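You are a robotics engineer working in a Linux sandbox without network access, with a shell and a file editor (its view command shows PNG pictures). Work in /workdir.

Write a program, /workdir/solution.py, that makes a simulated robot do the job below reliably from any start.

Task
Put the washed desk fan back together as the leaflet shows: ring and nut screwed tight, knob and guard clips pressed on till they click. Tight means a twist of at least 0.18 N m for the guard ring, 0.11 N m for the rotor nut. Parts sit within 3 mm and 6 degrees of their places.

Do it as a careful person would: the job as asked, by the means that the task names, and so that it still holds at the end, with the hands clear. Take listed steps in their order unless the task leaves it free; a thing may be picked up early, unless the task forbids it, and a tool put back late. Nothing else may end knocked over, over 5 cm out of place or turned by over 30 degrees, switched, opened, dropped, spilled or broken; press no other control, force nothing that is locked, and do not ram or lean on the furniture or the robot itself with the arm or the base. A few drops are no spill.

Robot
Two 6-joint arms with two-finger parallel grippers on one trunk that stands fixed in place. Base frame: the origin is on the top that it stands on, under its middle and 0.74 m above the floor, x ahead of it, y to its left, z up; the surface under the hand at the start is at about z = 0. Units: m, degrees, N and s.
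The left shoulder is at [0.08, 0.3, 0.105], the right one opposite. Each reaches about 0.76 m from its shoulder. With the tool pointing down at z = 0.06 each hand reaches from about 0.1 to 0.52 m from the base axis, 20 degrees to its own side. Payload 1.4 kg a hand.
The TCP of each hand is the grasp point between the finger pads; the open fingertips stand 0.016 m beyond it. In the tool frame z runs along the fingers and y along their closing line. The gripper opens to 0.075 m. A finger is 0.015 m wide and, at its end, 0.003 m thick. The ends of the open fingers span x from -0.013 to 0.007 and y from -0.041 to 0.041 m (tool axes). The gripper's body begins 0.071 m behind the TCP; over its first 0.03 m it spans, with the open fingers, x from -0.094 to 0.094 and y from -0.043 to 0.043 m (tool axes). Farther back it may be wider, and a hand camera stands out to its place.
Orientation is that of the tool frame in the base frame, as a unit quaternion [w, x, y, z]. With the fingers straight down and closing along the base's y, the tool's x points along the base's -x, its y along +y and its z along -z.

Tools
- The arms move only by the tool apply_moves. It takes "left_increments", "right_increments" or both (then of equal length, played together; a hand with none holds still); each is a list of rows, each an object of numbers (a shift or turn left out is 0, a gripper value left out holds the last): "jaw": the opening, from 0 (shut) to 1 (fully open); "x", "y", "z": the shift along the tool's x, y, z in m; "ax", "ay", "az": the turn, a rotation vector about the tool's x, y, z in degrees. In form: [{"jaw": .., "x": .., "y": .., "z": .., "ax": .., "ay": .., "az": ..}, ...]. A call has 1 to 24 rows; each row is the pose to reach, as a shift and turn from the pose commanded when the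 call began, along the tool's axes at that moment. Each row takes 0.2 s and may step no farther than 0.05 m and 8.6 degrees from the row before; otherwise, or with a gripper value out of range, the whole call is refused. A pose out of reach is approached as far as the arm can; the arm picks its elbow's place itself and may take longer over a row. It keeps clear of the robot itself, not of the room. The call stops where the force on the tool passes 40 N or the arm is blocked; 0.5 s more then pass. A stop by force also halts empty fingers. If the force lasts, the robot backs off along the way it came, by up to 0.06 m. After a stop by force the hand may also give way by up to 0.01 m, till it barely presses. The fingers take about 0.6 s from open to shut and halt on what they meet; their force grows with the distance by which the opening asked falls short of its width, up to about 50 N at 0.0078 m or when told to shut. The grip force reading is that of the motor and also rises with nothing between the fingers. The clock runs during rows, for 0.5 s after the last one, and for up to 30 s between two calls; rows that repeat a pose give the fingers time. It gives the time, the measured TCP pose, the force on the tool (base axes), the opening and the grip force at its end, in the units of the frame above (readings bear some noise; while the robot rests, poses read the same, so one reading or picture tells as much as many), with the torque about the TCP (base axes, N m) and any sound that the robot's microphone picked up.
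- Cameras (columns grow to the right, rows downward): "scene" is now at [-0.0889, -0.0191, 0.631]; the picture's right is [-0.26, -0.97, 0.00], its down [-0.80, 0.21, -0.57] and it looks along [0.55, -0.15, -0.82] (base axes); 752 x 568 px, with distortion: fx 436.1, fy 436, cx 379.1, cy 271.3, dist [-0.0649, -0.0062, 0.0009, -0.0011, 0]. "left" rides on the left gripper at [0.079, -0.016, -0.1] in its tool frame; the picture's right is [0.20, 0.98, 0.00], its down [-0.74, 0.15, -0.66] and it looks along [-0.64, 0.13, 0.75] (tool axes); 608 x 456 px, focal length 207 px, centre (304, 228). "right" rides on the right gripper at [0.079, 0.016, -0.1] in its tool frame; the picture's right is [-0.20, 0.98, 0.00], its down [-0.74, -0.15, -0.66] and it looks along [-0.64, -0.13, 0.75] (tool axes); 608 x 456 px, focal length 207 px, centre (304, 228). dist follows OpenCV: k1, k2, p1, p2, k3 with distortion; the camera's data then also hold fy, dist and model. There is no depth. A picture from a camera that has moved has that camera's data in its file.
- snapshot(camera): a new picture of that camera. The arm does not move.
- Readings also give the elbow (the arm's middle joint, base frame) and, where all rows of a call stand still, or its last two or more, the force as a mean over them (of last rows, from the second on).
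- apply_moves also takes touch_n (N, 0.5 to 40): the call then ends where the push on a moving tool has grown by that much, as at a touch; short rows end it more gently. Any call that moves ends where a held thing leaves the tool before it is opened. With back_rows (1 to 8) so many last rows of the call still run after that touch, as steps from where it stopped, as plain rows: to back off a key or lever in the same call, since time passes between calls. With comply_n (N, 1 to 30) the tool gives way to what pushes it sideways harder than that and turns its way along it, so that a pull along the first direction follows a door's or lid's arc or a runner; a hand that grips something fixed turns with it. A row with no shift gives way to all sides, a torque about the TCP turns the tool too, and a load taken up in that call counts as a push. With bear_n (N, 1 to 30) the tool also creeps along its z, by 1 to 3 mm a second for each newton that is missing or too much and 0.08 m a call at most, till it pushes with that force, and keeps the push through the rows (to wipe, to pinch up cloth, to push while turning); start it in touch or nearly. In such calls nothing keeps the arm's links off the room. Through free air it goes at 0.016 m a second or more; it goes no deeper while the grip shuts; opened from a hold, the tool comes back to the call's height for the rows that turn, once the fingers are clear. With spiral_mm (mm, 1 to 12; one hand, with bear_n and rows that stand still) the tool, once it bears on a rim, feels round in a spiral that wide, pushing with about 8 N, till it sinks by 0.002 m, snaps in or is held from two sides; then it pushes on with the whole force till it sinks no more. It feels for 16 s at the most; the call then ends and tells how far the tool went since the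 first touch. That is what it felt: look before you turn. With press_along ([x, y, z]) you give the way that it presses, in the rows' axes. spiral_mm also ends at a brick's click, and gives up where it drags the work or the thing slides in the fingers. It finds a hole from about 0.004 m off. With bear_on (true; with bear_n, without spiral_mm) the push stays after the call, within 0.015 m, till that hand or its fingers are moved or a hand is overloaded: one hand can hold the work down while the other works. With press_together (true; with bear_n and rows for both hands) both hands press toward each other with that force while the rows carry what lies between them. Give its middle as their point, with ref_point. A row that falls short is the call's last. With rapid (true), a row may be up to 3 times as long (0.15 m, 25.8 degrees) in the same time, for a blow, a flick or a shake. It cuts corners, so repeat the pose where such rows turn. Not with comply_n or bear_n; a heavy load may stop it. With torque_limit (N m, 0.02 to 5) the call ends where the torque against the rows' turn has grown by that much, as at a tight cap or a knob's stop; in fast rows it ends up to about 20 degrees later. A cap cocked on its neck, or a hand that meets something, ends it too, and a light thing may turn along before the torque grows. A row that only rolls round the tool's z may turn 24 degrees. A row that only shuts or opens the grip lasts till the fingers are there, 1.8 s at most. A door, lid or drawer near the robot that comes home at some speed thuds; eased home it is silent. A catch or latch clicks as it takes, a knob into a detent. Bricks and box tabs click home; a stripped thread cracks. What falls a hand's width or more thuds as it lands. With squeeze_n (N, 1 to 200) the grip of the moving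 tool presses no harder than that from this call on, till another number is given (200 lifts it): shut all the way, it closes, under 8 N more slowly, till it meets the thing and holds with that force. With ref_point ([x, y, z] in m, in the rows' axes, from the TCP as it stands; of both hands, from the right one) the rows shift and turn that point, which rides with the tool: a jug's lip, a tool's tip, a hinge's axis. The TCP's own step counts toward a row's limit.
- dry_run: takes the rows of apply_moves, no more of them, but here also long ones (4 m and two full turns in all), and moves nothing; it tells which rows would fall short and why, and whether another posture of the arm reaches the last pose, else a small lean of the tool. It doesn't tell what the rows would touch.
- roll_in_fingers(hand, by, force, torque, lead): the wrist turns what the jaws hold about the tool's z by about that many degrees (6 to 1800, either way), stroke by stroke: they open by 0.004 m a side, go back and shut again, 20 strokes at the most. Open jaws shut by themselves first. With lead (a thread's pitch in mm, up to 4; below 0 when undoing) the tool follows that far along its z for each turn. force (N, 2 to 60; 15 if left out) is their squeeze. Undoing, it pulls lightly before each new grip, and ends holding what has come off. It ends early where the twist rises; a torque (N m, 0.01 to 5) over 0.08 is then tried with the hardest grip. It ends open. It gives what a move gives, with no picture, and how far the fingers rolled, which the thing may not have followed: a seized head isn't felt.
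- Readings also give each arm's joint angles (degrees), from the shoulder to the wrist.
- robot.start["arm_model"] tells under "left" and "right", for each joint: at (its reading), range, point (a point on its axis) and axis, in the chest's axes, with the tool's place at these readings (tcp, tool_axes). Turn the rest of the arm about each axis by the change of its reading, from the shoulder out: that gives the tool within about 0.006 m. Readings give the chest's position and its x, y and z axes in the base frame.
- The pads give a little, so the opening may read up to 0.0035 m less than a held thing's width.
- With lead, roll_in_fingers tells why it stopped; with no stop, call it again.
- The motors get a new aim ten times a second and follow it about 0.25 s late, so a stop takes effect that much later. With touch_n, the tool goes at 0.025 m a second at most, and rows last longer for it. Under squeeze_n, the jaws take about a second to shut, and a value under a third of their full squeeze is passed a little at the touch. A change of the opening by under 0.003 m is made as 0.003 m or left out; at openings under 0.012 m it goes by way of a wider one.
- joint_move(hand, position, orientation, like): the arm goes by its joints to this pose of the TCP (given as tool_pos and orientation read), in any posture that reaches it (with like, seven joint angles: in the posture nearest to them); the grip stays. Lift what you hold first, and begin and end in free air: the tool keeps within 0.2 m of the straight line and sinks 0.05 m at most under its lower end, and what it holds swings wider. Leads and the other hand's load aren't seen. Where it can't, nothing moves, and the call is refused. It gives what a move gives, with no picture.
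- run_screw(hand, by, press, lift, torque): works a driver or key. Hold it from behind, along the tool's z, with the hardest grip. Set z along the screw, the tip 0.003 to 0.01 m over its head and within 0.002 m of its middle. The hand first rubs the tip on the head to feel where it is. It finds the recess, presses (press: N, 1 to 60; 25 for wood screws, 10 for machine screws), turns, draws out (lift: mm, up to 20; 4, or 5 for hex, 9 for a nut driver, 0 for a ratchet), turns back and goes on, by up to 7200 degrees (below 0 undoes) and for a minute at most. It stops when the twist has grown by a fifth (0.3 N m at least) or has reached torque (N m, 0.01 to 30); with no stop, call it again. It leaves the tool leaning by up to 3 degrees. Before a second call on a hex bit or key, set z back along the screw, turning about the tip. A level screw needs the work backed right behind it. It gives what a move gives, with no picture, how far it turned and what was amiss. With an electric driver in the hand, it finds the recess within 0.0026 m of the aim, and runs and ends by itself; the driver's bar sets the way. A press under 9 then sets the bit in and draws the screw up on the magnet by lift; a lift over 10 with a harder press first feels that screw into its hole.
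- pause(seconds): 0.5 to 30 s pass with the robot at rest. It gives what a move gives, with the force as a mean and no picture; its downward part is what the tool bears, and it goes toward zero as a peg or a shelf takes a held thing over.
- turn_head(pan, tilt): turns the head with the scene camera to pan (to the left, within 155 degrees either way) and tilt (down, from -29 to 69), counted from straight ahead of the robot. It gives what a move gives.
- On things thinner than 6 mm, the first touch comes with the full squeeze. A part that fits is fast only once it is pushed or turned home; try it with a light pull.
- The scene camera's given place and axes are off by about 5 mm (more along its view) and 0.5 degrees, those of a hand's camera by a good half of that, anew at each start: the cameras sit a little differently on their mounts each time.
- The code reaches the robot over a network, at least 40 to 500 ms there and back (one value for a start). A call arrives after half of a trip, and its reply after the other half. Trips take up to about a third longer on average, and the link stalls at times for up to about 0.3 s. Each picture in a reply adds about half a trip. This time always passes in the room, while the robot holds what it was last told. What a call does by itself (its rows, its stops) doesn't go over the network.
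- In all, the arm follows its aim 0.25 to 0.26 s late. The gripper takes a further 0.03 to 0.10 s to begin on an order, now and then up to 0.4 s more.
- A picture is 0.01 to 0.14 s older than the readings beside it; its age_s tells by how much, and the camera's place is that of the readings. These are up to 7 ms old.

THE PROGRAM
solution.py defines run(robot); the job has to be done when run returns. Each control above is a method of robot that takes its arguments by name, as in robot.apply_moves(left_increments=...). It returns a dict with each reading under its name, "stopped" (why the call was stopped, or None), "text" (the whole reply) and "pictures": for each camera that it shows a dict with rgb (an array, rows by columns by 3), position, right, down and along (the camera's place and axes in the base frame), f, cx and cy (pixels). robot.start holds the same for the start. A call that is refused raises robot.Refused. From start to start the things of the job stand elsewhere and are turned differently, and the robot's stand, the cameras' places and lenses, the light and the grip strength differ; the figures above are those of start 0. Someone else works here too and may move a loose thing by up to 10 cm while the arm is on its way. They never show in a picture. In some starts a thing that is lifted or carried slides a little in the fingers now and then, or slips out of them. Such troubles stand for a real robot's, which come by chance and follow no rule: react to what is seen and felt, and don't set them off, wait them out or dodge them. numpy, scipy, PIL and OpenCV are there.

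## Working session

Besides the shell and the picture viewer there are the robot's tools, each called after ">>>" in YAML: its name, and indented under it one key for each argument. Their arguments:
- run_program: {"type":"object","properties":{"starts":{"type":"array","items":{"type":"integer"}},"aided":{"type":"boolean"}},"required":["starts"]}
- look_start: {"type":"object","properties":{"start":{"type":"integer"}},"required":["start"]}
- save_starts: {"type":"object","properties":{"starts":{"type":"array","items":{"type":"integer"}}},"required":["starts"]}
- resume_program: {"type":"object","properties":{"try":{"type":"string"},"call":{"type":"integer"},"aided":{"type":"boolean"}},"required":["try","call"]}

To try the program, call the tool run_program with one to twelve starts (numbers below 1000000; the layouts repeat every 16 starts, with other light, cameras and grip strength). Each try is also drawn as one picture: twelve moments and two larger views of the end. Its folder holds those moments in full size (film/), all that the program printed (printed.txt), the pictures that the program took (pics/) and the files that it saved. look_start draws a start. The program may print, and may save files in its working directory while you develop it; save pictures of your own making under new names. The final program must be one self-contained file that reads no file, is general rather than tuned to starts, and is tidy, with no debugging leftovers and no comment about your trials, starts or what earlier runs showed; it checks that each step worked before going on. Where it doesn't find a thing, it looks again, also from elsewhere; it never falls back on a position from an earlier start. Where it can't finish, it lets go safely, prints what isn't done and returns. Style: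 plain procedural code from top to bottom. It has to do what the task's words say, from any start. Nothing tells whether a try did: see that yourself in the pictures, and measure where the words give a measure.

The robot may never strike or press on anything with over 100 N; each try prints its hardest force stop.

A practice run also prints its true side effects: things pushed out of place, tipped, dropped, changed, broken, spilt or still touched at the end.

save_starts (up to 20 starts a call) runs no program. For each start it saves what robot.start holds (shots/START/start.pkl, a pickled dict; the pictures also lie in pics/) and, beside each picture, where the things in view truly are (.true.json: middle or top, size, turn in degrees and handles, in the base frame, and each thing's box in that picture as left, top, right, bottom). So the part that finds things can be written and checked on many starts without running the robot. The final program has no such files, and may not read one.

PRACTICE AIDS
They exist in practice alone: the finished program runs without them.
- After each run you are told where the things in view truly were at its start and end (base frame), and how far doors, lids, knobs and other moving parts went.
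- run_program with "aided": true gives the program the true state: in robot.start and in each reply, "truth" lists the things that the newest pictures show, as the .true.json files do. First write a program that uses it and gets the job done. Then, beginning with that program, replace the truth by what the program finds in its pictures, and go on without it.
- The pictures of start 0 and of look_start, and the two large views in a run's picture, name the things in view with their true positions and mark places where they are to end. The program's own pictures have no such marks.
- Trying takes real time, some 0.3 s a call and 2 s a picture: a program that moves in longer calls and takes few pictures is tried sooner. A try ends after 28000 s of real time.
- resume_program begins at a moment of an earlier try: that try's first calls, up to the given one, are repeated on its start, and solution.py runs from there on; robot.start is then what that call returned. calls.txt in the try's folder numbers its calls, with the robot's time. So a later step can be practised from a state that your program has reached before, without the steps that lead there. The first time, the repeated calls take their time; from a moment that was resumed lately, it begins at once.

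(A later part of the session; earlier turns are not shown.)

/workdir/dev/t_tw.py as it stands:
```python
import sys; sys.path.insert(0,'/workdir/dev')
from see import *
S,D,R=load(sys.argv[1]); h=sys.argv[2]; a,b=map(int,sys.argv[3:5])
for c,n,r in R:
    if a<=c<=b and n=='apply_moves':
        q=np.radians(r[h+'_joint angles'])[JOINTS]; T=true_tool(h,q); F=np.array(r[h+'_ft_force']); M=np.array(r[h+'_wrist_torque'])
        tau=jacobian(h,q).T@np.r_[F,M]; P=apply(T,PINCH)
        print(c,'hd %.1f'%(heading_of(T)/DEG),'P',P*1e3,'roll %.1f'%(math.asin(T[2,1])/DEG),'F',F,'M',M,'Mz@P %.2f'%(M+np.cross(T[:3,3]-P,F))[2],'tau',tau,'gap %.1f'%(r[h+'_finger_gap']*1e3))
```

>>> resume_program:
  try: "036_start147"
  call: 549
  aided: true

```text
start 147: the program ran to its end; ended at 1539 s after 246 calls; force stops 0; side effects: none; picture: runs/038_start147/film.png
truly, at the start (base frame, m): desk fan body middle [0.422, -0.052, 0.084], turned -90.0 degrees; rear guard middle [0.376, 0.378, 0.036], turned -179.0 degrees; fan rotor middle [0.304, -0.279, 0.02], turned -55.0 degrees; front guard middle [0.447, -0.432, 0.029], turned -90.0 degrees; speed knob middle [0.245, 0.217, 0.013], turned -8.0 degrees; guard ring middle [0.475, 0.165, 0.011], turned -90.0 degrees; rotor nut middle [0.407, 0.185, 0.015], turned -52.0 degrees; guard clip middle [0.202, 0.264, 0.007], turned 85.0 degrees; guard clip middle [0.329, 0.165, 0.013], turned 155.0 degrees; guard clip middle [0.464, -0.311, 0.013], turned 121.0 degrees; guard clip middle [0.327, -0.431, 0.013], turned -129.0 degrees; left fan tray middle [0.385, 0.275, 0.006], turned -90.0 degrees; right fan tray middle [0.385, -0.365, 0.006], turned -90.0 degrees; daisy t-shirt middle [0.332, 0.587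, 0.044], its own corners (two of the hem, then the upper outer ends) [[0.34, 0.493, 0.003], [0.314, 0.597, 0.002], [0.461, 0.506, 0.012], [0.273, 0.518, 0.001]], the middle of its top edge [0.364, 0.697, 0.005], 12% lying open; desk fan leaflet middle [0.647, -0.045, 0.133], turned -90.0 degrees
truly, at the end (base frame, m): desk fan body middle [0.24, 0.002, 0.084], turned -112.0 degrees; rear guard middle [0.271, -0.01, 0.136], turned 158.0 degrees; fan rotor middle [0.272, -0.011, 0.141], turned -11.0 degrees; front guard middle [0.272, -0.01, 0.177], turned -22.0 degrees; speed knob middle [0.168, 0.031, 0.03], turned -93.0 degrees; guard ring middle [0.272, -0.011, 0.115], turned -149.0 degrees; rotor nut middle [0.272, -0.011, 0.166], turned -95.0 degrees; guard clip middle [0.232, 0.082, 0.165], turned 25.0 degrees; guard clip middle [0.311, -0.103, 0.165], turned 124.0 degrees; guard clip middle [0.364, 0.029, 0.165], turned 153.0 degrees; guard clip middle [0.178, -0.05, 0.165], turned -145.0 degrees; daisy t-shirt middle [0.332, 0.587, 0.044], its own corners (two of the hem, then the upper outer ends) [[0.34, 0.493, 0.003], [0.314, 0.597, 0.002], [0.461, 0.506, 0.012], [0.273, 0.518, 0.001]], the middle of its top edge [0.364, 0.697, 0.005], 12% lying open; right fan tray middle [0.385, -0.365, 0.006], turned -90.0 degrees; left fan tray middle [0.385, 0.275, 0.006], turned -90.0 degrees
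left 0
```

```bash
cd /workdir; cut -c1-175 runs/038_start147/log.txt | grep -v -E "line_up|CK|watch" | head -100
```

```text
[550 1100] before [-0.11 -0.43 -0.06  0.49 -0.13 -0.01]
[551 1100]   >> apply_moves None left hand out of reach, approached as far as the arm can: row 2 (row 2: joint 4 at its end (1 is at the shoulder); short by 0.015 m and 4.0 de
[552 1102] False clock: 1101.6
left_tool_pos: [0.148, 0.4539, 0.257]
left_orientation: [0.186, -0.484, 0.848, 0.108]
left_ft_force: [-0.1, 0.9, 0.5]
left_wrist_torque: [-0.02, 0.02, 0.01]
left_finger_gap: 0.0409
left_ [-60.1  -24.18  92.08  87.26  89.91  -0.62]
[553 1104] after [-0.   -0.03 -0.1   0.03  0.19 -0.08] [ 0.01  0.1  -0.07 -0.43 -0.1  -0.1 ]
[553 1104] ===== mount clip
[560 1123]   rim at 20
[560 1123] examine left clip (204.0 266.7 10.2 | -2.6 -87.3 175.8) f0.92 T(202 264 -3 | tilt 87 yaw 85) d9
[560 1123] turn_over left (204.0 266.7 10.2 | -2.6 -87.3 175.8)
[566 1135] take left clip f0.82 gap 12.7 grip err [0.37 0.   0.75] d10
[568 1137]   load clip f0.85 dgrip [-0.  -0.   0.1  0.   1.9 -0. ] d11
[568 1137] put_down left 6 (415.6 332.6 11.6 | 45.4 -44.6 -136.1)
[573 1147]   dip 4.0 True [1.7, 0.7, 3.4]
[582 1165] examine left clip (417.3 332.1 14.2 | 47.2 -42.8 -134.7) f0.88 T(417 322 2 | tilt 87 yaw 133) d21
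[582 1165] turn_over left (417.3 332.1 14.2 | 47.2 -42.8 -134.7)
[589 1179] take left clip f0.78 gap 13.3 grip err [ 0.46  0.   -0.22] d22
[591 1181]   load clip f0.88 dgrip [-1.2 -0.2  0.5 -0.   0.  -0. ] d23
[591 1181] put_down left 6 (374.5 333.3 7.0 | 15.3 -14.6 -135.6)
[596 1192]   dip 4.0 True [-1.0, -0.6, 1.4]
[605 1210] examine left clip (375.7 332.8 7.2 | 0.8 -3.0 -11.7) f0.95 T(381 329 5 | tilt 0 yaw 96) d33
[605 1210] choose left clip merit 0.73 tilt 43 aside 2 -9 pinch [ 0.   -0.   11.45]
[612 1225] take left clip f0.95 gap 13.3 grip err [-0.3  -0.    0.04] d34
[614 1228]   load clip f0.90 dgrip [ 0.3 -0.1  0.4  0.   0.6 -0. ] d35
[619 1241]   load clip f0.94 dgrip [-0.4 -0.2  1.1  0.   1.9 -0. ] rel (71.0 -70.3 182.1 | -1.4 -1.2 120.8) fan f0.63 l0.72 d36
[626 1249]   load clip f0.73 dgrip [-0.1 -0.1  0.1  0.   0.3 -0. ] rel (74.4 -72.3 173.5 | -0.7 0.3 119.6) fan f0.53 l0.71 d37
[627 1252]   dip 14.3 True [-1.4, 2.2, 1.2]
[629 1252]   load clip f0.67 dgrip [ 0.4  0.6  1.7 -1.3  9.   0. ] rel (71.2 -70.1 157.2 | -8.3 -8.8 120.5) fan f0.60 l0.75 d39
[630 1255]   press 3 6 True [0.7, -0.4, 8.2] z 178.7
[631 1256]   press 6 9 True [1.0, 0.6, 11.8] z 177.9
[632 1257]   press 9 12 True [-0.3, -0.2, 12.2] z 176.4
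[633 1257]   >> apply_moves None heard: snap
[633 1258]   press 12 15 True [0.9, -1.2, 13.6] z 173.0
[634 1260]   press 15 0 True [-1.5, 2.0, -0.7] z 178.4
[637 1265] ===== mount clip
[645 1287] examine right clip (327.3 -428.9 6.3 | -0.5 -0.1 -7.7) f0.95 T(327 -431 5 | tilt 0 yaw -129) d49
[645 1287] choose right clip merit 0.73 tilt 44 aside 69 -37 pinch [-0.    0.   11.48]
[655 1308] take right clip f0.98 gap 13.3 grip err [ 0.3  -0.   -0.27] d50
[657 1310]   load clip f0.96 dgrip [-0.3  0.1 -0.2 -0.   0.6  0. ] d51
[662 1324]   load clip f0.68 dgrip [-1.3 -0.  -0.8  0.   0.1 -0. ] rel (72.3 73.6 186.2 | -0.1 -0.4 -179.1) fan f0.57 l0.59 d52
[669 1332]   load clip f0.89 dgrip [ 1.1  0.   1.1  0.  -0.2 -0. ] rel (71.2 75.1 171.6 | -0.8 -0.0 179.7) fan f0.68 l0.78 d53
[675 1338]   load clip f0.77 dgrip [ 0.1  0.  -0.3 -0.  -0.2  0. ] rel (73.4 73.6 171.1 | -0.9 0.7 -179.5) fan f0.68 l0.80 d54
[681 1344]   load clip f0.90 dgrip [-0.1  0.1  0.2  0.   0.  -0. ] rel (69.4 74.0 171.1 | -1.6 1.4 178.4) fan f0.70 l0.85 d55
[682 1347]   dip 12.2 True [-1.0, -1.4, 1.8]
[684 1347]   load clip f0.80 dgrip [ 1.3  0.   1.  -0.   0.   0. ] rel (70.5 72.2 157.2 | 1.3 2.0 178.6) fan f0.68 l0.82 d56
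[685 1349]   press 3 6 True [0.7, 0.4, 6.9] z 176.6
[686 1350]   press 6 9 True [0.3, 1.4, 10.3] z 176.1
[687 1352]   press 9 12 True [1.6, 0.8, 11.6] z 175.8
[688 1353]   press 12 15 True [1.2, 0.0, 15.9] z 174.1
[689 1354]   press 15 18 True [1.4, -1.8, 16.8] z 172.0
[690 1354]   >> apply_moves None heard: snap
[690 1355]   press 18 21 True [0.0, -0.3, 20.2] z 169.5
[691 1357]   press 21 0 True [0.4, -0.7, 1.0] z 175.5
[694 1362] ===== mount clip
[701 1381] examine left clip (325.0 168.6 6.6 | -0.9 -0.2 1.0) f0.94 T(329 165 5 | tilt 0 yaw 155) d66
[701 1381] choose left clip merit 0.37 tilt 29 aside -3 -3 pinch [ 0.   -0.   11.11]
[708 1395] take left clip f0.93 gap 13.3 grip err [ 0.05 -0.   -0.05] d67
[710 1397]   load clip f0.89 dgrip [-0.1 -0.1 -0.2  0.   0.2 -0. ] d68
[715 1408]   load clip f0.98 dgrip [-0.2 -0.1  0.7  0.   0.9 -0. ] rel (-73.7 69.9 179.5 | -0.8 -0.6 170.6) fan f0.66 l0.78 d69
[722 1416]   load clip f0.93 dgrip [-0.2 -0.1  0.1  0.  -0.1 -0. ] rel (-70.7 69.4 171.0 | -0.1 -0.6 171.7) fan f0.69 l0.78 d70
[723 1419]   dip 12.1 True [-0.8, 0.8, 1.0]
[725 1419]   load clip f0.87 dgrip [-0.2 -0.1  0.3  0.   0.2 -0. ] rel (-72.2 70.8 162.1 | -1.0 -1.7 171.6) fan f0.69 l0.78 d71
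[727 1423]   press 3 6 True [0.6, -1.7, 6.1] z 178.0
[728 1425]   press 6 9 True [1.7, -3.1, 10.9] z 177.1
[729 1426]   press 9 12 True [-1.7, 2.0, 8.7] z 175.8
[730 1426]   >> apply_moves None heard: snap
[730 1427]   press 12 15 True [-0.7, 0.5, 14.4] z 174.1
[731 1429]   press 15 0 True [-4.0, 4.4, -3.9] z 177.7
[734 1434] ===== mount clip
[742 1453] examine right clip (463.4 -308.1 6.6 | -0.7 -1.2 8.7) f0.97 T(464 -311 5 | tilt 0 yaw 121) d81
[742 1453] choose right clip merit 0.43 tilt 25 aside -0 -19 pinch [ 0.    0.   10.92]
[751 1468] take right clip f1.00 gap 13.3 grip err [ 0.44  0.   -0.35] d82
[753 1471]   load clip f0.97 dgrip [-0.1  0.1 -0.   0.   0.3 -0. ] d83
[757 1482]   load clip f0.97 dgrip [-0.4  0.1  0.5  0.   0.2 -0. ] rel (-70.2 -70.1 182.4 | 0.2 -0.2 -118.5) fan f0.69 l0.61 d84
[764 1490]   load clip f0.86 dgrip [-0.4  0.   0.5  0.  -0.3 -0. ] rel (-69.6 -71.2 167.5 | 0.8 -0.8 -119.0) fan f0.71 l0.66 d85
[768 1493]   load clip f1.00 dgrip [ 0.1  0.  -0.  -0.   0.3 -0. ] rel (-69.4 -71.4 172.1 | 0.5 -0.8 -118.8) fan f0.70 l0.68 d86
[769 1497]   dip 13.2 True [-0.2, -0.7, 0.8]
[771 1497]   load clip f0.87 dgrip [-0.2 -0.   0.   0.  -0.4 -0. ] rel (-70.6 -72.8 164.4 | 0.9 -0.8 -118.8) fan f0.69 l0.67 d87
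[773 1501]   press 3 6 True [-0.7, -1.8, 2.7] z 178.2
[774 1502]   press 6 9 True [0.3, 1.9, 8.1] z 177.5
[775 1503]   press 9 12 True [1.7, 3.1, 11.7] z 177.2
[776 1505]   press 12 15 True [0.1, 0.3, 12.4] z 176.5
[777 1506]   press 15 18 True [0.5, 0.7, 16.0] z 174.5
[778 1507]   press 18 21 True [-0.7, -1.3, 16.2] z 172.2
[779 1508]   press 21 24 True [-1.9, -0.7, 20.3] z 169.4
[780 1510]   press 24 27 True [0.0, 0.7, 24.2] z 167.1
[781 1511]   press 27 30 True [-2.1, -1.1, 25.1] z 163.4
[782 1512]   press 30 33 True [-1.0, -0.4, 29.8] z 162.6
[783 1512]   >> apply_moves None heard: snap
[783 1514]   press 33 36 True [-0.9, -0.4, 32.1] z 161.1
[784 1515]   press 36 0 True [-2.8, -0.8, 4.3] z 174.9
[787 1520] ===== empty_hands
```

View /workdir/runs/038_start147/film.png

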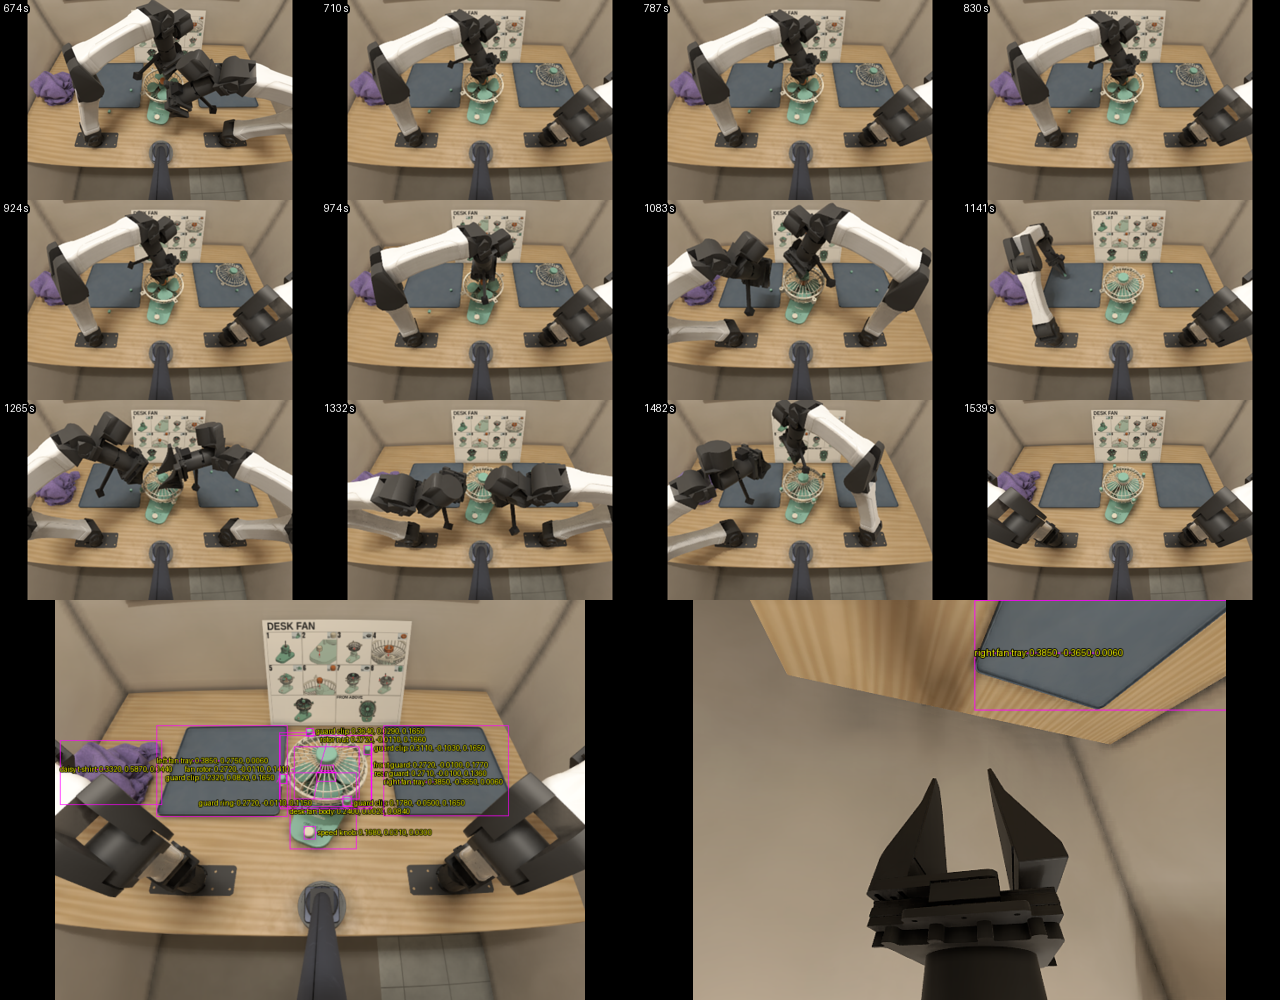

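```bash
cd /workdir; sed -i "s/print(c,'hd %.1f'%(heading_of(T)\/DEG),/print(c,'hd %.1f tilt %.1f'%(heading_of(T)\/DEG,tilt_of(T)\/DEG),/; s/,'Mz@P %.2f'%(M+np.cross(T\[:3,3\]-P,F))\[2\],'tau',tau//" dev/t_tw.py; python dev/t_tw.py 038_147 right 769 786 | cut -c1-150;  python dev/t_tw.py 038_147 right 682 692 | cut -c1-150; python dev/t_tw.py 038_147 left 627 635 | cut -c1-150
```

```text
769 hd 28.7 tilt 22.4 P [362.32  31.9  175.38] roll 0.1 F [-0.2 -0.7  0.8] M [ 0.02 -0.02 -0.02] gap 13.0
772 hd 28.7 tilt 23.5 P [361.88  31.16 169.41] roll 0.2 F [2.4 3.4 2.1] M [-0.02  0.04  0.  ] gap 13.0
773 hd 28.8 tilt 23.2 P [361.63  30.78 169.21] roll 0.0 F [-0.7 -1.8  2.7] M [ 0.04 -0.06  0.  ] gap 13.0
774 hd 28.8 tilt 23.0 P [361.52  30.65 167.94] roll -0.0 F [0.3 1.9 8.1] M [ 0.01 -0.06  0.  ] gap 13.0
775 hd 28.8 tilt 23.2 P [361.14  30.95 167.71] roll -0.1 F [ 1.7  3.1 11.7] M [ 0.   -0.06  0.  ] gap 13.0
776 hd 28.8 tilt 23.2 P [361.09  30.88 167.13] roll -0.1 F [ 0.1  0.3 12.4] M [ 0.1  -0.13  0.  ] gap 13.0
777 hd 28.8 tilt 23.7 P [362.96  33.92 165.18] roll 0.3 F [ 0.5  0.7 16. ] M [ 0.05 -0.16  0.03] gap 13.0
778 hd 29.1 tilt 24.2 P [364.95  39.1  163.16] roll 0.9 F [-0.7 -1.3 16.2] M [ 0.11 -0.11  0.  ] gap 13.0
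779 hd 29.0 tilt 23.9 P [364.77  38.41 160.42] roll 0.7 F [-1.9 -0.7 20.3] M [ 0.05 -0.24  0.  ] gap 13.0
780 hd 28.8 tilt 23.8 P [366.48  37.98 157.85] roll 0.2 F [ 0.   0.7 24.2] M [ 0.05 -0.17  0.01] gap 13.0
781 hd 28.8 tilt 23.6 P [367.49  38.14 153.88] roll -0.1 F [-2.1 -1.1 25.1] M [ 0.07 -0.16 -0.01] gap 13.0
782 hd 28.6 tilt 24.1 P [369.33  37.87 153.43] roll -0.4 F [-1.  -0.4 29.8] M [ 0.06 -0.15 -0.04] gap 13.0
783 hd 28.4 tilt 24.5 P [371.    38.17 152.06] roll -0.9 F [-0.9 -0.4 32.1] M [ 0.15 -0.21 -0.03] gap 13.3
784 hd 28.9 tilt 25.7 P [366.75  39.07 165.78] roll -0.1 F [-2.8 -0.8  4.3] M [-0.01 -0.19  0.01] gap 13.3
785 hd 29.0 tilt 25.4 P [364.05  35.79 167.26] roll -0.5 F [0.3 1.2 0.5] M [ 0.13 -0.23 -0.04] gap 13.3
786 hd 28.9 tilt 25.7 P [365.    36.11 167.82] roll -0.3 F [2.1 1.8 1.8] M [-0.06  0.04 -0.04] gap 26.4
682 hd 27.4 tilt 44.9 P [177.71 -49.01 169.83] roll -2.4 F [-1.  -1.4  1.8] M [ 0.1  -0.02  0.  ] gap 13.3
685 hd 27.5 tilt 44.8 P [176.47 -48.97 169.18] roll -2.6 F [0.7 0.4 6.9] M [ 0.02 -0.01 -0.01] gap 13.3
686 hd 27.4 tilt 44.8 P [176.34 -49.38 169.02] roll -2.4 F [ 0.3  1.4 10.3] M [-0.01 -0.05  0.03] gap 13.3
687 hd 27.3 tilt 44.8 P [176.   -50.18 168.45] roll -2.8 F [ 1.6  0.8 11.6] M [ 0.04 -0.07 -0.01] gap 13.3
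688 hd 27.1 tilt 45.0 P [175.76 -51.25 167.34] roll -3.2 F [ 1.2  0.  15.9] M [ 0.04 -0.08  0.04] gap 13.3
689 hd 26.9 tilt 44.8 P [175.01 -52.61 165.19] roll -3.8 F [ 1.4 -1.8 16.8] M [ 0.2  -0.12  0.01] gap 13.3
690 hd 26.7 tilt 44.4 P [175.03 -54.66 162.15] roll -4.2 F [ 0.  -0.3 20.2] M [ 0.23 -0.2  -0.04] gap 13.3
691 hd 26.3 tilt 46.0 P [177.02 -49.25 168.59] roll -2.5 F [ 0.4 -0.7  1. ] M [ 0.01  0.09 -0.03] gap 13.3
692 hd 26.1 tilt 46.1 P [176.96 -48.78 169.17] roll -2.2 F [ 0.  -0.6  1.7] M [-0.08  0.14 -0.02] gap 13.3
627 hd -61.9 tilt 39.2 P [227.54  84.75 172.42] roll -0.5 F [-1.4  2.2  1.2] M [-0.1  -0.04  0.  ] gap 13.3
630 hd -61.9 tilt 39.1 P [225.71  85.21 170.73] roll -0.6 F [ 0.7 -0.4  8.2] M [ 0.02  0.04 -0.06] gap 13.3
631 hd -62.0 tilt 39.0 P [225.08  85.12 170.09] roll -0.7 F [ 1.   0.6 11.8] M [ 0.01 -0.01  0.  ] gap 13.3
632 hd -61.9 tilt 38.6 P [224.7   86.64 168.86] roll -0.8 F [-0.3 -0.2 12.2] M [-0.05 -0.03  0.04] gap 13.3
633 hd -61.9 tilt 38.0 P [224.32  87.45 164.97] roll -0.7 F [ 0.9 -1.2 13.6] M [-0.12 -0.03  0.02] gap 13.3
634 hd -62.1 tilt 39.3 P [226.55  84.72 170.75] roll -0.5 F [-1.5  2.  -0.7] M [-0.11 -0.15  0.  ] gap 13.3
635 hd -62.1 tilt 39.2 P [226.7   84.29 170.92] roll -0.5 F [-0.1  1.7  1. ] M [-0.06 -0.1  -0.04] gap 13.3
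```

```bash
cd /workdir; wc -l src/*.py; cat src/a_geometry.py src/b_motion.py
```

```text
   236 src/a_geometry.py
   173 src/b_motion.py
   188 src/c_cameras.py
   144 src/d_shapes.py
   215 src/e_fitting.py
   174 src/f_planning.py
   221 src/g_survey.py
   392 src/h_handling.py
   283 src/i_assembly.py
   107 src/j_main.py
  2133 total
"""Puts the washed desk fan back together in the order of its leaflet."""
import math

import cv2
import numpy as np
from scipy import ndimage, sparse
from scipy.linalg import block_diag
from scipy.sparse.csgraph import connected_components
from scipy.spatial import ConvexHull
from scipy.spatial.transform import Rotation

HANDS = ('left', 'right')
UP = np.array([0., 0., 1.])
MM = 0.001
DEG = math.pi / 180
FULL_GAP = 0.075
NOW = {}    # the robot, its newest readings and what it has heard
ARM = {}    # per hand: joint model, calibration, command, load
WORLD = []  # the fan's body and its loose parts, where they were last seen
FITTED = []  # the parts that are on the body
FLOOR = dict(heaps=np.zeros((0, 4)), rims=np.zeros((0, 4)), back=0.5, side=dict(left=0.49, right=0.49))    # the table
STAND = dict(pose=np.eye(4), head=np.eye(4))    # the robot's stand on the table; the head camera's mount


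# ---------------------------------------------------------------- geometry
# A pose is a 4 x 4 matrix. Angles are in radians unless a name says otherwise.

def skew(v):
    return np.array([[0, -v[2], v[1]], [v[2], 0, -v[0]], [-v[1], v[0], 0]], float)


def rot(v):
    angle = math.sqrt(v[0] * v[0] + v[1] * v[1] + v[2] * v[2])
    k = skew(v)
    if angle < 1e-9:
        return np.eye(3) + k
    return np.eye(3) + math.sin(angle) / angle * k + (1 - math.cos(angle)) / angle ** 2 * k @ k


def rotvec(r):
    v = np.array([r[2, 1] - r[1, 2], r[0, 2] - r[2, 0], r[1, 0] - r[0, 1]]) / 2
    sin, cos = math.sqrt(v @ v), (r[0, 0] + r[1, 1] + r[2, 2] - 1) / 2
    if cos < -0.95:
        return Rotation.from_matrix(r).as_rotvec()
    return v if sin < 1e-9 else v * math.atan2(sin, cos) / sin


def pose(position=(0, 0, 0), rotation=None):
    t = np.eye(4)
    t[:3, 3] = position
    if rotation is not None:
        t[:3, :3] = rotation
    return t


def upright(position, yaw=0.):
    return pose(position, rot(UP * yaw))


def inv(t):
    return pose(-t[:3, :3].T @ t[:3, 3], t[:3, :3].T)


def apply(t, points):
    return np.asarray(points, float) @ t[:3, :3].T + t[:3, 3]


def nudged(t, step):
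    """The pose shifted by step[:3] and turned about its own origin by step[3:]."""
    return pose(t[:3, 3] + step[:3], rot(step[3:]) @ t[:3, :3])


def raised(t, height):
    return pose(t[:3, 3] + UP * height, t[:3, :3])


def gap(a, b):
    """The step that takes pose a to pose b."""
    return np.concatenate([b[:3, 3] - a[:3, 3], rotvec(b[:3, :3] @ a[:3, :3].T)])


def norm(v):
    return float(np.linalg.norm(v))


def wrap(angle, period=2 * math.pi):
    return (angle + period / 2) % period - period / 2


def yaw_of(t):
    return math.atan2(t[1, 0] - t[0, 1], t[0, 0] + t[1, 1])


def lean_of(t):
    return math.acos(max(-1., min(1., t[2, 2])))


def orthonormal(columns):
    u, _, vt = np.linalg.svd(np.array(columns, float).T)
    return u @ vt


def hand_axes(heading, tilt):
    """Tool axes with a level closing line, the fingers leaning from straight down toward the heading."""
    return rot(UP * heading) @ rot([0, -tilt, 0]) @ np.diag([-1., 1., -1.])


def heading_of(tool):
    return math.atan2(-tool[0, 1], tool[1, 1])


def tilt_of(tool):
    return math.atan2(-tool[2, 0], -tool[2, 2])


# -------------------------------------------------------------- kinematics
# The joint readings come from the motors. The links stand off them by an offset that is
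# calibrated at each start, and bend a little under load.

JOINTS = [0, 1, 3, 4, 5, 6]
BEND = np.array([0.04, 0.04, 0.07, 0.12, 0.6, 0.3]) * DEG    # per N m
PLAY = np.array([0.1, 0., 0., 0.03, 0.06, 0.03]) * DEG


def set_up_arm(hand, start):
    model = start['arm_model'][hand]
    chest = np.array(start['chest position'])
    axes = np.array(model['axis'])[JOINTS]
    arm = ARM[hand] = dict(
        at=np.radians(model['at'])[JOINTS], range=np.radians(model['range'])[JOINTS],
        point=np.array(model['point'])[JOINTS] + chest, axis=axes / np.linalg.norm(axes, axis=1)[:, None],
        tool=pose(model['tcp'] + chest, orthonormal(model['tool_axes'])),
        offset=np.zeros(6), shift=np.zeros(3), mount=np.eye(4), slack=np.zeros(6), load=None,
        sag=np.array([0., -0.15, 0.1, -0.1, 0., 0.]) * DEG, drag=np.array([0.22, 0.5, 0.27, 0.33, 0.32, 0.27]) * DEG)
    arm['k'] = np.array([skew(a) for a in arm['axis']])
    arm['kk'] = arm['k'] @ arm['k']
    arm['camera'] = inv(arm['tool']) @ given_pose(start['pictures'][hand])
    arm['aim'] = arm['q'] = arm['at'].copy()


def given_pose(picture):
    return pose(picture['position'], orthonormal([picture['right'], picture['down'], picture['along']]))


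def chain(hand, q):
    """Tool pose, joint points and joint axes for these link angles."""
    arm = ARM[hand]
    d = (q - arm['at'])[:, None, None]
    turns = np.eye(3) + np.sin(d) * arm['k'] + (1 - np.cos(d)) * arm['kk']
    r, t = np.eye(3), np.zeros(3)
    points, axes = np.empty((6, 3)), np.empty((6, 3))
    for i in range(6):
        points[i], axes[i] = r @ arm['point'][i] + t, r @ arm['axis'][i]
        r = r @ turns[i]
        t = points[i] - r @ arm['point'][i]
    return pose(t, r) @ arm['tool'], points, axes


def levers(point, points, axes):
    """Jacobian of a frame at this point."""
    d, a = (point - points).T, axes.T
    return np.array([a[1] * d[2] - a[2] * d[1], a[2] * d[0] - a[0] * d[2], a[0] * d[1] - a[1] * d[0], *a])


def jacobian(hand, q):
    tool, points, axes = chain(hand, q)
    return levers(tool[:3, 3], points, axes)


def weight_torques(tool, points, axes):
    centres = np.array([points[0], (points[1] + points[2]) / 2, (points[2] + points[3]) / 2, points[4], points[5],
                        apply(tool, [-0.035, 0, -0.095])])
    weights = 9.8 * np.array([0, 1.2, 0.9, 0.45, 0.4, 0.6])
    beyond = np.cumsum((weights[:, None] * centres)[::-1], 0)[::-1] - np.cumsum(weights[::-1])[::-1, None] * points
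    return axes[:, 1] * beyond[:, 0] - axes[:, 0] * beyond[:, 1]


def link_angles(hand, q, slack=0.):
    return q + ARM[hand]['offset'] + BEND * weight_torques(*chain(hand, q)) + slack


def footing(hand):
    return STAND['pose'] @ pose(ARM[hand]['shift'])


def true_tool(hand, q, slack=0.):
    return footing(hand) @ chain(hand, link_angles(hand, q, slack))[0]


def solve_chain(hand, target, q):
    for _ in range(25):
        tool, points, axes = chain(hand, q)
        error = gap(tool, target)
        if np.abs(error).max() < 2e-5:
            return q
        j = levers(tool[:3, 3], points, axes)
        step = np.linalg.solve(j.T @ j + 1e-5 * np.eye(6), j.T @ error)
        q = q + step * min(1., 0.5 / np.abs(step).max())
    return None


def motor_angles(hand, target, near=None):
    """Motor angles that truly bring the tool to this pose, or None."""
    arm = ARM[hand]
    target = inv(footing(hand)) @ target
    if near is None:
        near = np.array([bearing(hand, target[:3, 3]) * arm['axis'][0, 2], 0.35, 1.4, 1., math.pi / 2, 0.])
    links = solve_chain(hand, target, near)
    if links is None:
        return None
    return 2 * (links - arm['offset']) + arm['offset'] - link_angles(hand, links - arm['offset'])


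def margin(hand, q):
    """How far the joints are from their ends, and the hand's camera from the upper arm."""
    if q is None:
        return -1.
    ends, folded = ARM[hand]['range'], 1.
    if q[2] > 110 * DEG:
        tool, points, _ = chain(hand, q)
        apart = np.linalg.norm(np.linspace(points[1], points[2], 7) - apply(tool, ARM[hand]['camera'][:3, 3]), axis=1)
        folded = (apart - np.array([75, 66, 58, 58, 58, 58, 58]) * MM).min() / 0.08
    return float(min((q - ends[:, 0]).min(), (ends[:, 1] - q).min(), q[2] - 18 * DEG, folded))


def bearing(hand, point):
    d = np.asarray(point)[:2] - ARM[hand]['point'][0, :2]
    return math.atan2(d[1], d[0])


def reach(hand, point):
    return norm(np.asarray(point)[:2] - ARM[hand]['point'][0, :2])


def around(hand, angle, radius, height):
    return np.append(ARM[hand]['point'][0, :2] + radius * np.array([math.cos(angle), math.sin(angle)]), height)


# ------------------------------------------------------------------ motion
# Each joint is a spring with friction. Aims are set beyond the wanted angles by what the
# friction takes, and by what is needed for a push.

STIFF = np.array([80., 80., 80., 10., 10., 10.])    # N m per radian
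SCATTER = 0.16 * DEG                                # how exactly a joint can be put


def need(condition, trouble):
    if not condition:
        raise RuntimeError(trouble)


def call(name, **arguments):
    reply = getattr(NOW['robot'], name)(**arguments)
    if 'left_tool_pos' in reply:
        take_readings(reply)
    NOW['heard'] += reply['text'].partition('heard:')[2].partition('\n')[0]
    return reply


def take_readings(reply):
    NOW['reply'] = reply
    for hand in HANDS:
        arm = ARM[hand]
        w, x, y, z = reply[hand + '_orientation']
        read = pose(reply[hand + '_tool_pos'], Rotation.from_quat([x, y, z, w]).as_matrix())
        q = np.radians(reply[hand + '_joint angles'])[JOINTS]
        tool, points, axes = chain(hand, q)
        weight = np.array([1 / 1e-4] * 3 + [1 / 8e-4] * 3)
        j = levers(tool[:3, 3], points, axes) * weight[:, None]
        q = q + np.linalg.solve(j.T @ j + np.eye(6) / 6e-4 ** 2, j.T @ (gap(tool, read) * weight))
        moved = np.abs(q - arm['q']) > 0.08 * DEG
        arm['slack'] = np.clip(arm['slack'] - (q - arm['q']) * moved, -PLAY, PLAY)
        arm['q'] = q


def tool_now(hand):
    return true_tool(hand, ARM[hand]['q'], ARM[hand]['slack'])


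def rows_for(hand, aims, jaw):
    start = chain(hand, ARM[hand]['aim'])[0]
    rows = []
    for q in aims:
        t = inv(start) @ chain(hand, q)[0]
        values = np.concatenate([t[:3, 3], np.degrees(rotvec(t[:3, :3]))])
        rows.append(dict(zip(('x', 'y', 'z', 'ax', 'ay', 'az'), map(float, values))))
        if jaw is not None:
            rows[-1]['jaw'] = float(min(1., max(0., jaw)))
    return rows


def play(hand, aims, jaw=None, **options):
    """Sends a hand through these joint aims. Tells whether it ran without a stop."""
    arm = ARM[hand]
    path = [arm['aim']]
    for q in aims:
        step = gap(chain(hand, path[-1])[0], chain(hand, q)[0])
        path += list(np.linspace(path[-1], q, 2 + int(max(norm(step[:3]) / 0.046, norm(step[3:]) / (7.9 * DEG))))[1:])
    for first in range(1, len(path), 24):
        piece = path[first:first + 24]
        reply = call('apply_moves', **{hand + '_increments': rows_for(hand, piece, jaw)}, **options)
        if reply['stopped'] or 'out of reach' in reply['text']:
            arm['aim'] = arm['q']
            if not reply['stopped']:
                call('joint_move', hand=hand, position=reply[hand + '_tool_pos'], orientation=reply[hand + '_orientation'],
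                     like=reply[hand + '_joint angles'])
            return False
        arm['aim'] = piece[-1]
    return True


def drive(hand, path, pushes=None, learn=False, **options):
    """Takes the motors through these angles. Pushes: a force and a torque at the TCP for each of them."""
    arm = ARM[hand]
    aims, held, way = [], arm['q'], np.zeros(6)
    for k, q in enumerate(path):
        moving = np.abs(q - held) > 0.06 * DEG
        way, held = np.where(moving, np.sign(q - held), way), np.where(moving, q, held)
        aims.append(q + arm['sag'] + way * arm['drag'])
        if pushes is not None:
            aims[-1] += jacobian(hand, q).T @ pushes[k] / STIFF
    done = play(hand, aims, **options)
    if done and learn:
        miss = np.clip(path[-1] - arm['q'], -0.6 * DEG, 0.6 * DEG) * np.abs(way)
        arm['sag'] = arm['sag'] + 0.45 * miss
        arm['drag'] = np.clip(arm['drag'] + 0.15 * miss * way, 0.1 * DEG, 1.2 * DEG)
    return done


def paced(hand, corners, stride):
    """Motor angles along these corners, a row's length apart, that start and end gently."""
    fine = np.vstack([np.linspace(a, b, 5)[1:] for a, b in zip(corners, corners[1:])])
    fine = np.vstack([corners[0], fine])
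    tools = [chain(hand, q)[0] for q in fine]
    steps = [gap(a, b) for a, b in zip(tools, tools[1:])]
    way = np.cumsum([0] + [max(norm(s[:3]) / stride, norm(s[3:]) / min(6.5 * DEG, 5 * stride), 1e-6) for s in steps])
    last = min(1., way[-1])
    main = np.linspace(0, way[-1] - 0.6 * last, math.ceil(way[-1] - 0.6 * last) + 1)
    stops = np.concatenate([[0.35 * main[1]], main[1:], way[-1] - last * np.array([0.3, 0.12, 0.035, 0])])
    return list(np.array([np.interp(stops, way, angles) for angles in fine.T]).T)


def line(hand, target):
    """Motor angles along the straight line to this pose, or None."""
    corners = [ARM[hand]['q']]
    start = true_tool(hand, corners[0])
    step = gap(start, target)
    count = math.ceil(max(norm(step[:3]) / 0.015, norm(step[3:]) / (10 * DEG), 1))
    for k in range(1, count + 1):
        corners.append(motor_angles(hand, nudged(start, step * k / count), corners[-1]))
        if margin(hand, corners[-1]) < min(0.7 * DEG, margin(hand, corners[0])):
            return None
    return corners


def glide(hand, target, stride=0.012, learn=True):
    corners = line(hand, target)
    return corners is not None and drive(hand, paced(hand, corners, stride), learn=learn)


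def dip_way(hand, point):
    """How this point of the tool moves for each metre that the shoulder alone lowers it, and the angles for that."""
    tool, points, axes = chain(hand, link_angles(hand, ARM[hand]['q']))
    lever = footing(hand)[:3, :3] @ levers(apply(tool, point), points, axes)[:3, 1]
    return lever / -lever[2], np.eye(6)[1] / -lever[2]


def dip(hand, point, depth):
    """Lowers or lifts the hand by the shoulder alone: the other joints stick, so the path is exact."""
    q, step = ARM[hand]['q'], depth * dip_way(hand, point)[1]
    return drive(hand, [q + step * f for f in np.linspace(0, 1, 3 + int(abs(depth) / 0.002))[1:]] + [q + step])


def settle(hand, target, point, across=0.5 * MM, up=1.2 * MM, turn=1. * DEG, hover=0., tries=7):
    """Brings this point of the tool to its place in the target pose, moving only the joints that help.

    With hover it ends that much higher, from where a dip leads to the place."""
    weight = np.diag(1 / np.array([across, across, up, turn, turn, turn]))
    if hover:
        way, angles = dip_way(hand, point)
        weight[:2, 2] = way[:2] / across
        target = nudged(target, -hover * jacobian(hand, ARM[hand]['q']) @ angles)
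    for attempt in range(tries + 1):
        q = ARM[hand]['q']
        error = weight @ gap(tool_now(hand) @ pose(point), target @ pose(point))
        if max(norm(error[:2]), abs(error[2]), norm(error[3:])) < 1 or attempt == tries:
            return norm(error[:2]) < 2
        tool, points, axes = chain(hand, link_angles(hand, q))
        j = weight @ levers(apply(tool, point), points, axes)
        choices = []
        for subset in range(1, 64):
            used = j * [(subset >> i) & 1 for i in range(6)]
            step = np.linalg.solve(used.T @ used + np.eye(6) / (20 * DEG) ** 2, used.T @ error)
            choices.append((norm(error - used @ step) ** 2 + norm(used * SCATTER) ** 2, subset, step))
        step = min(choices)[2]
        step = np.where(np.abs(step) > 1e-9, np.sign(step) * np.maximum(np.abs(step), 0.07 * DEG), 0)
        wanted = np.clip(q + step, *(ARM[hand]['range'] + [0.5 * DEG, -0.5 * DEG]).T)
        if not drive(hand, [q + (wanted - q) * f for f in (0.5, 0.85, 1)], learn=True):
            return False


def set_jaw(hand, opening):
    """Opens or shuts the fingers; returns the gap between them."""
    play(hand, [ARM[hand]['aim']] * 2, opening / FULL_GAP)
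    return finger_gap(hand)


def finger_gap(hand):
    return NOW['reply'][hand + '_finger_gap']
```

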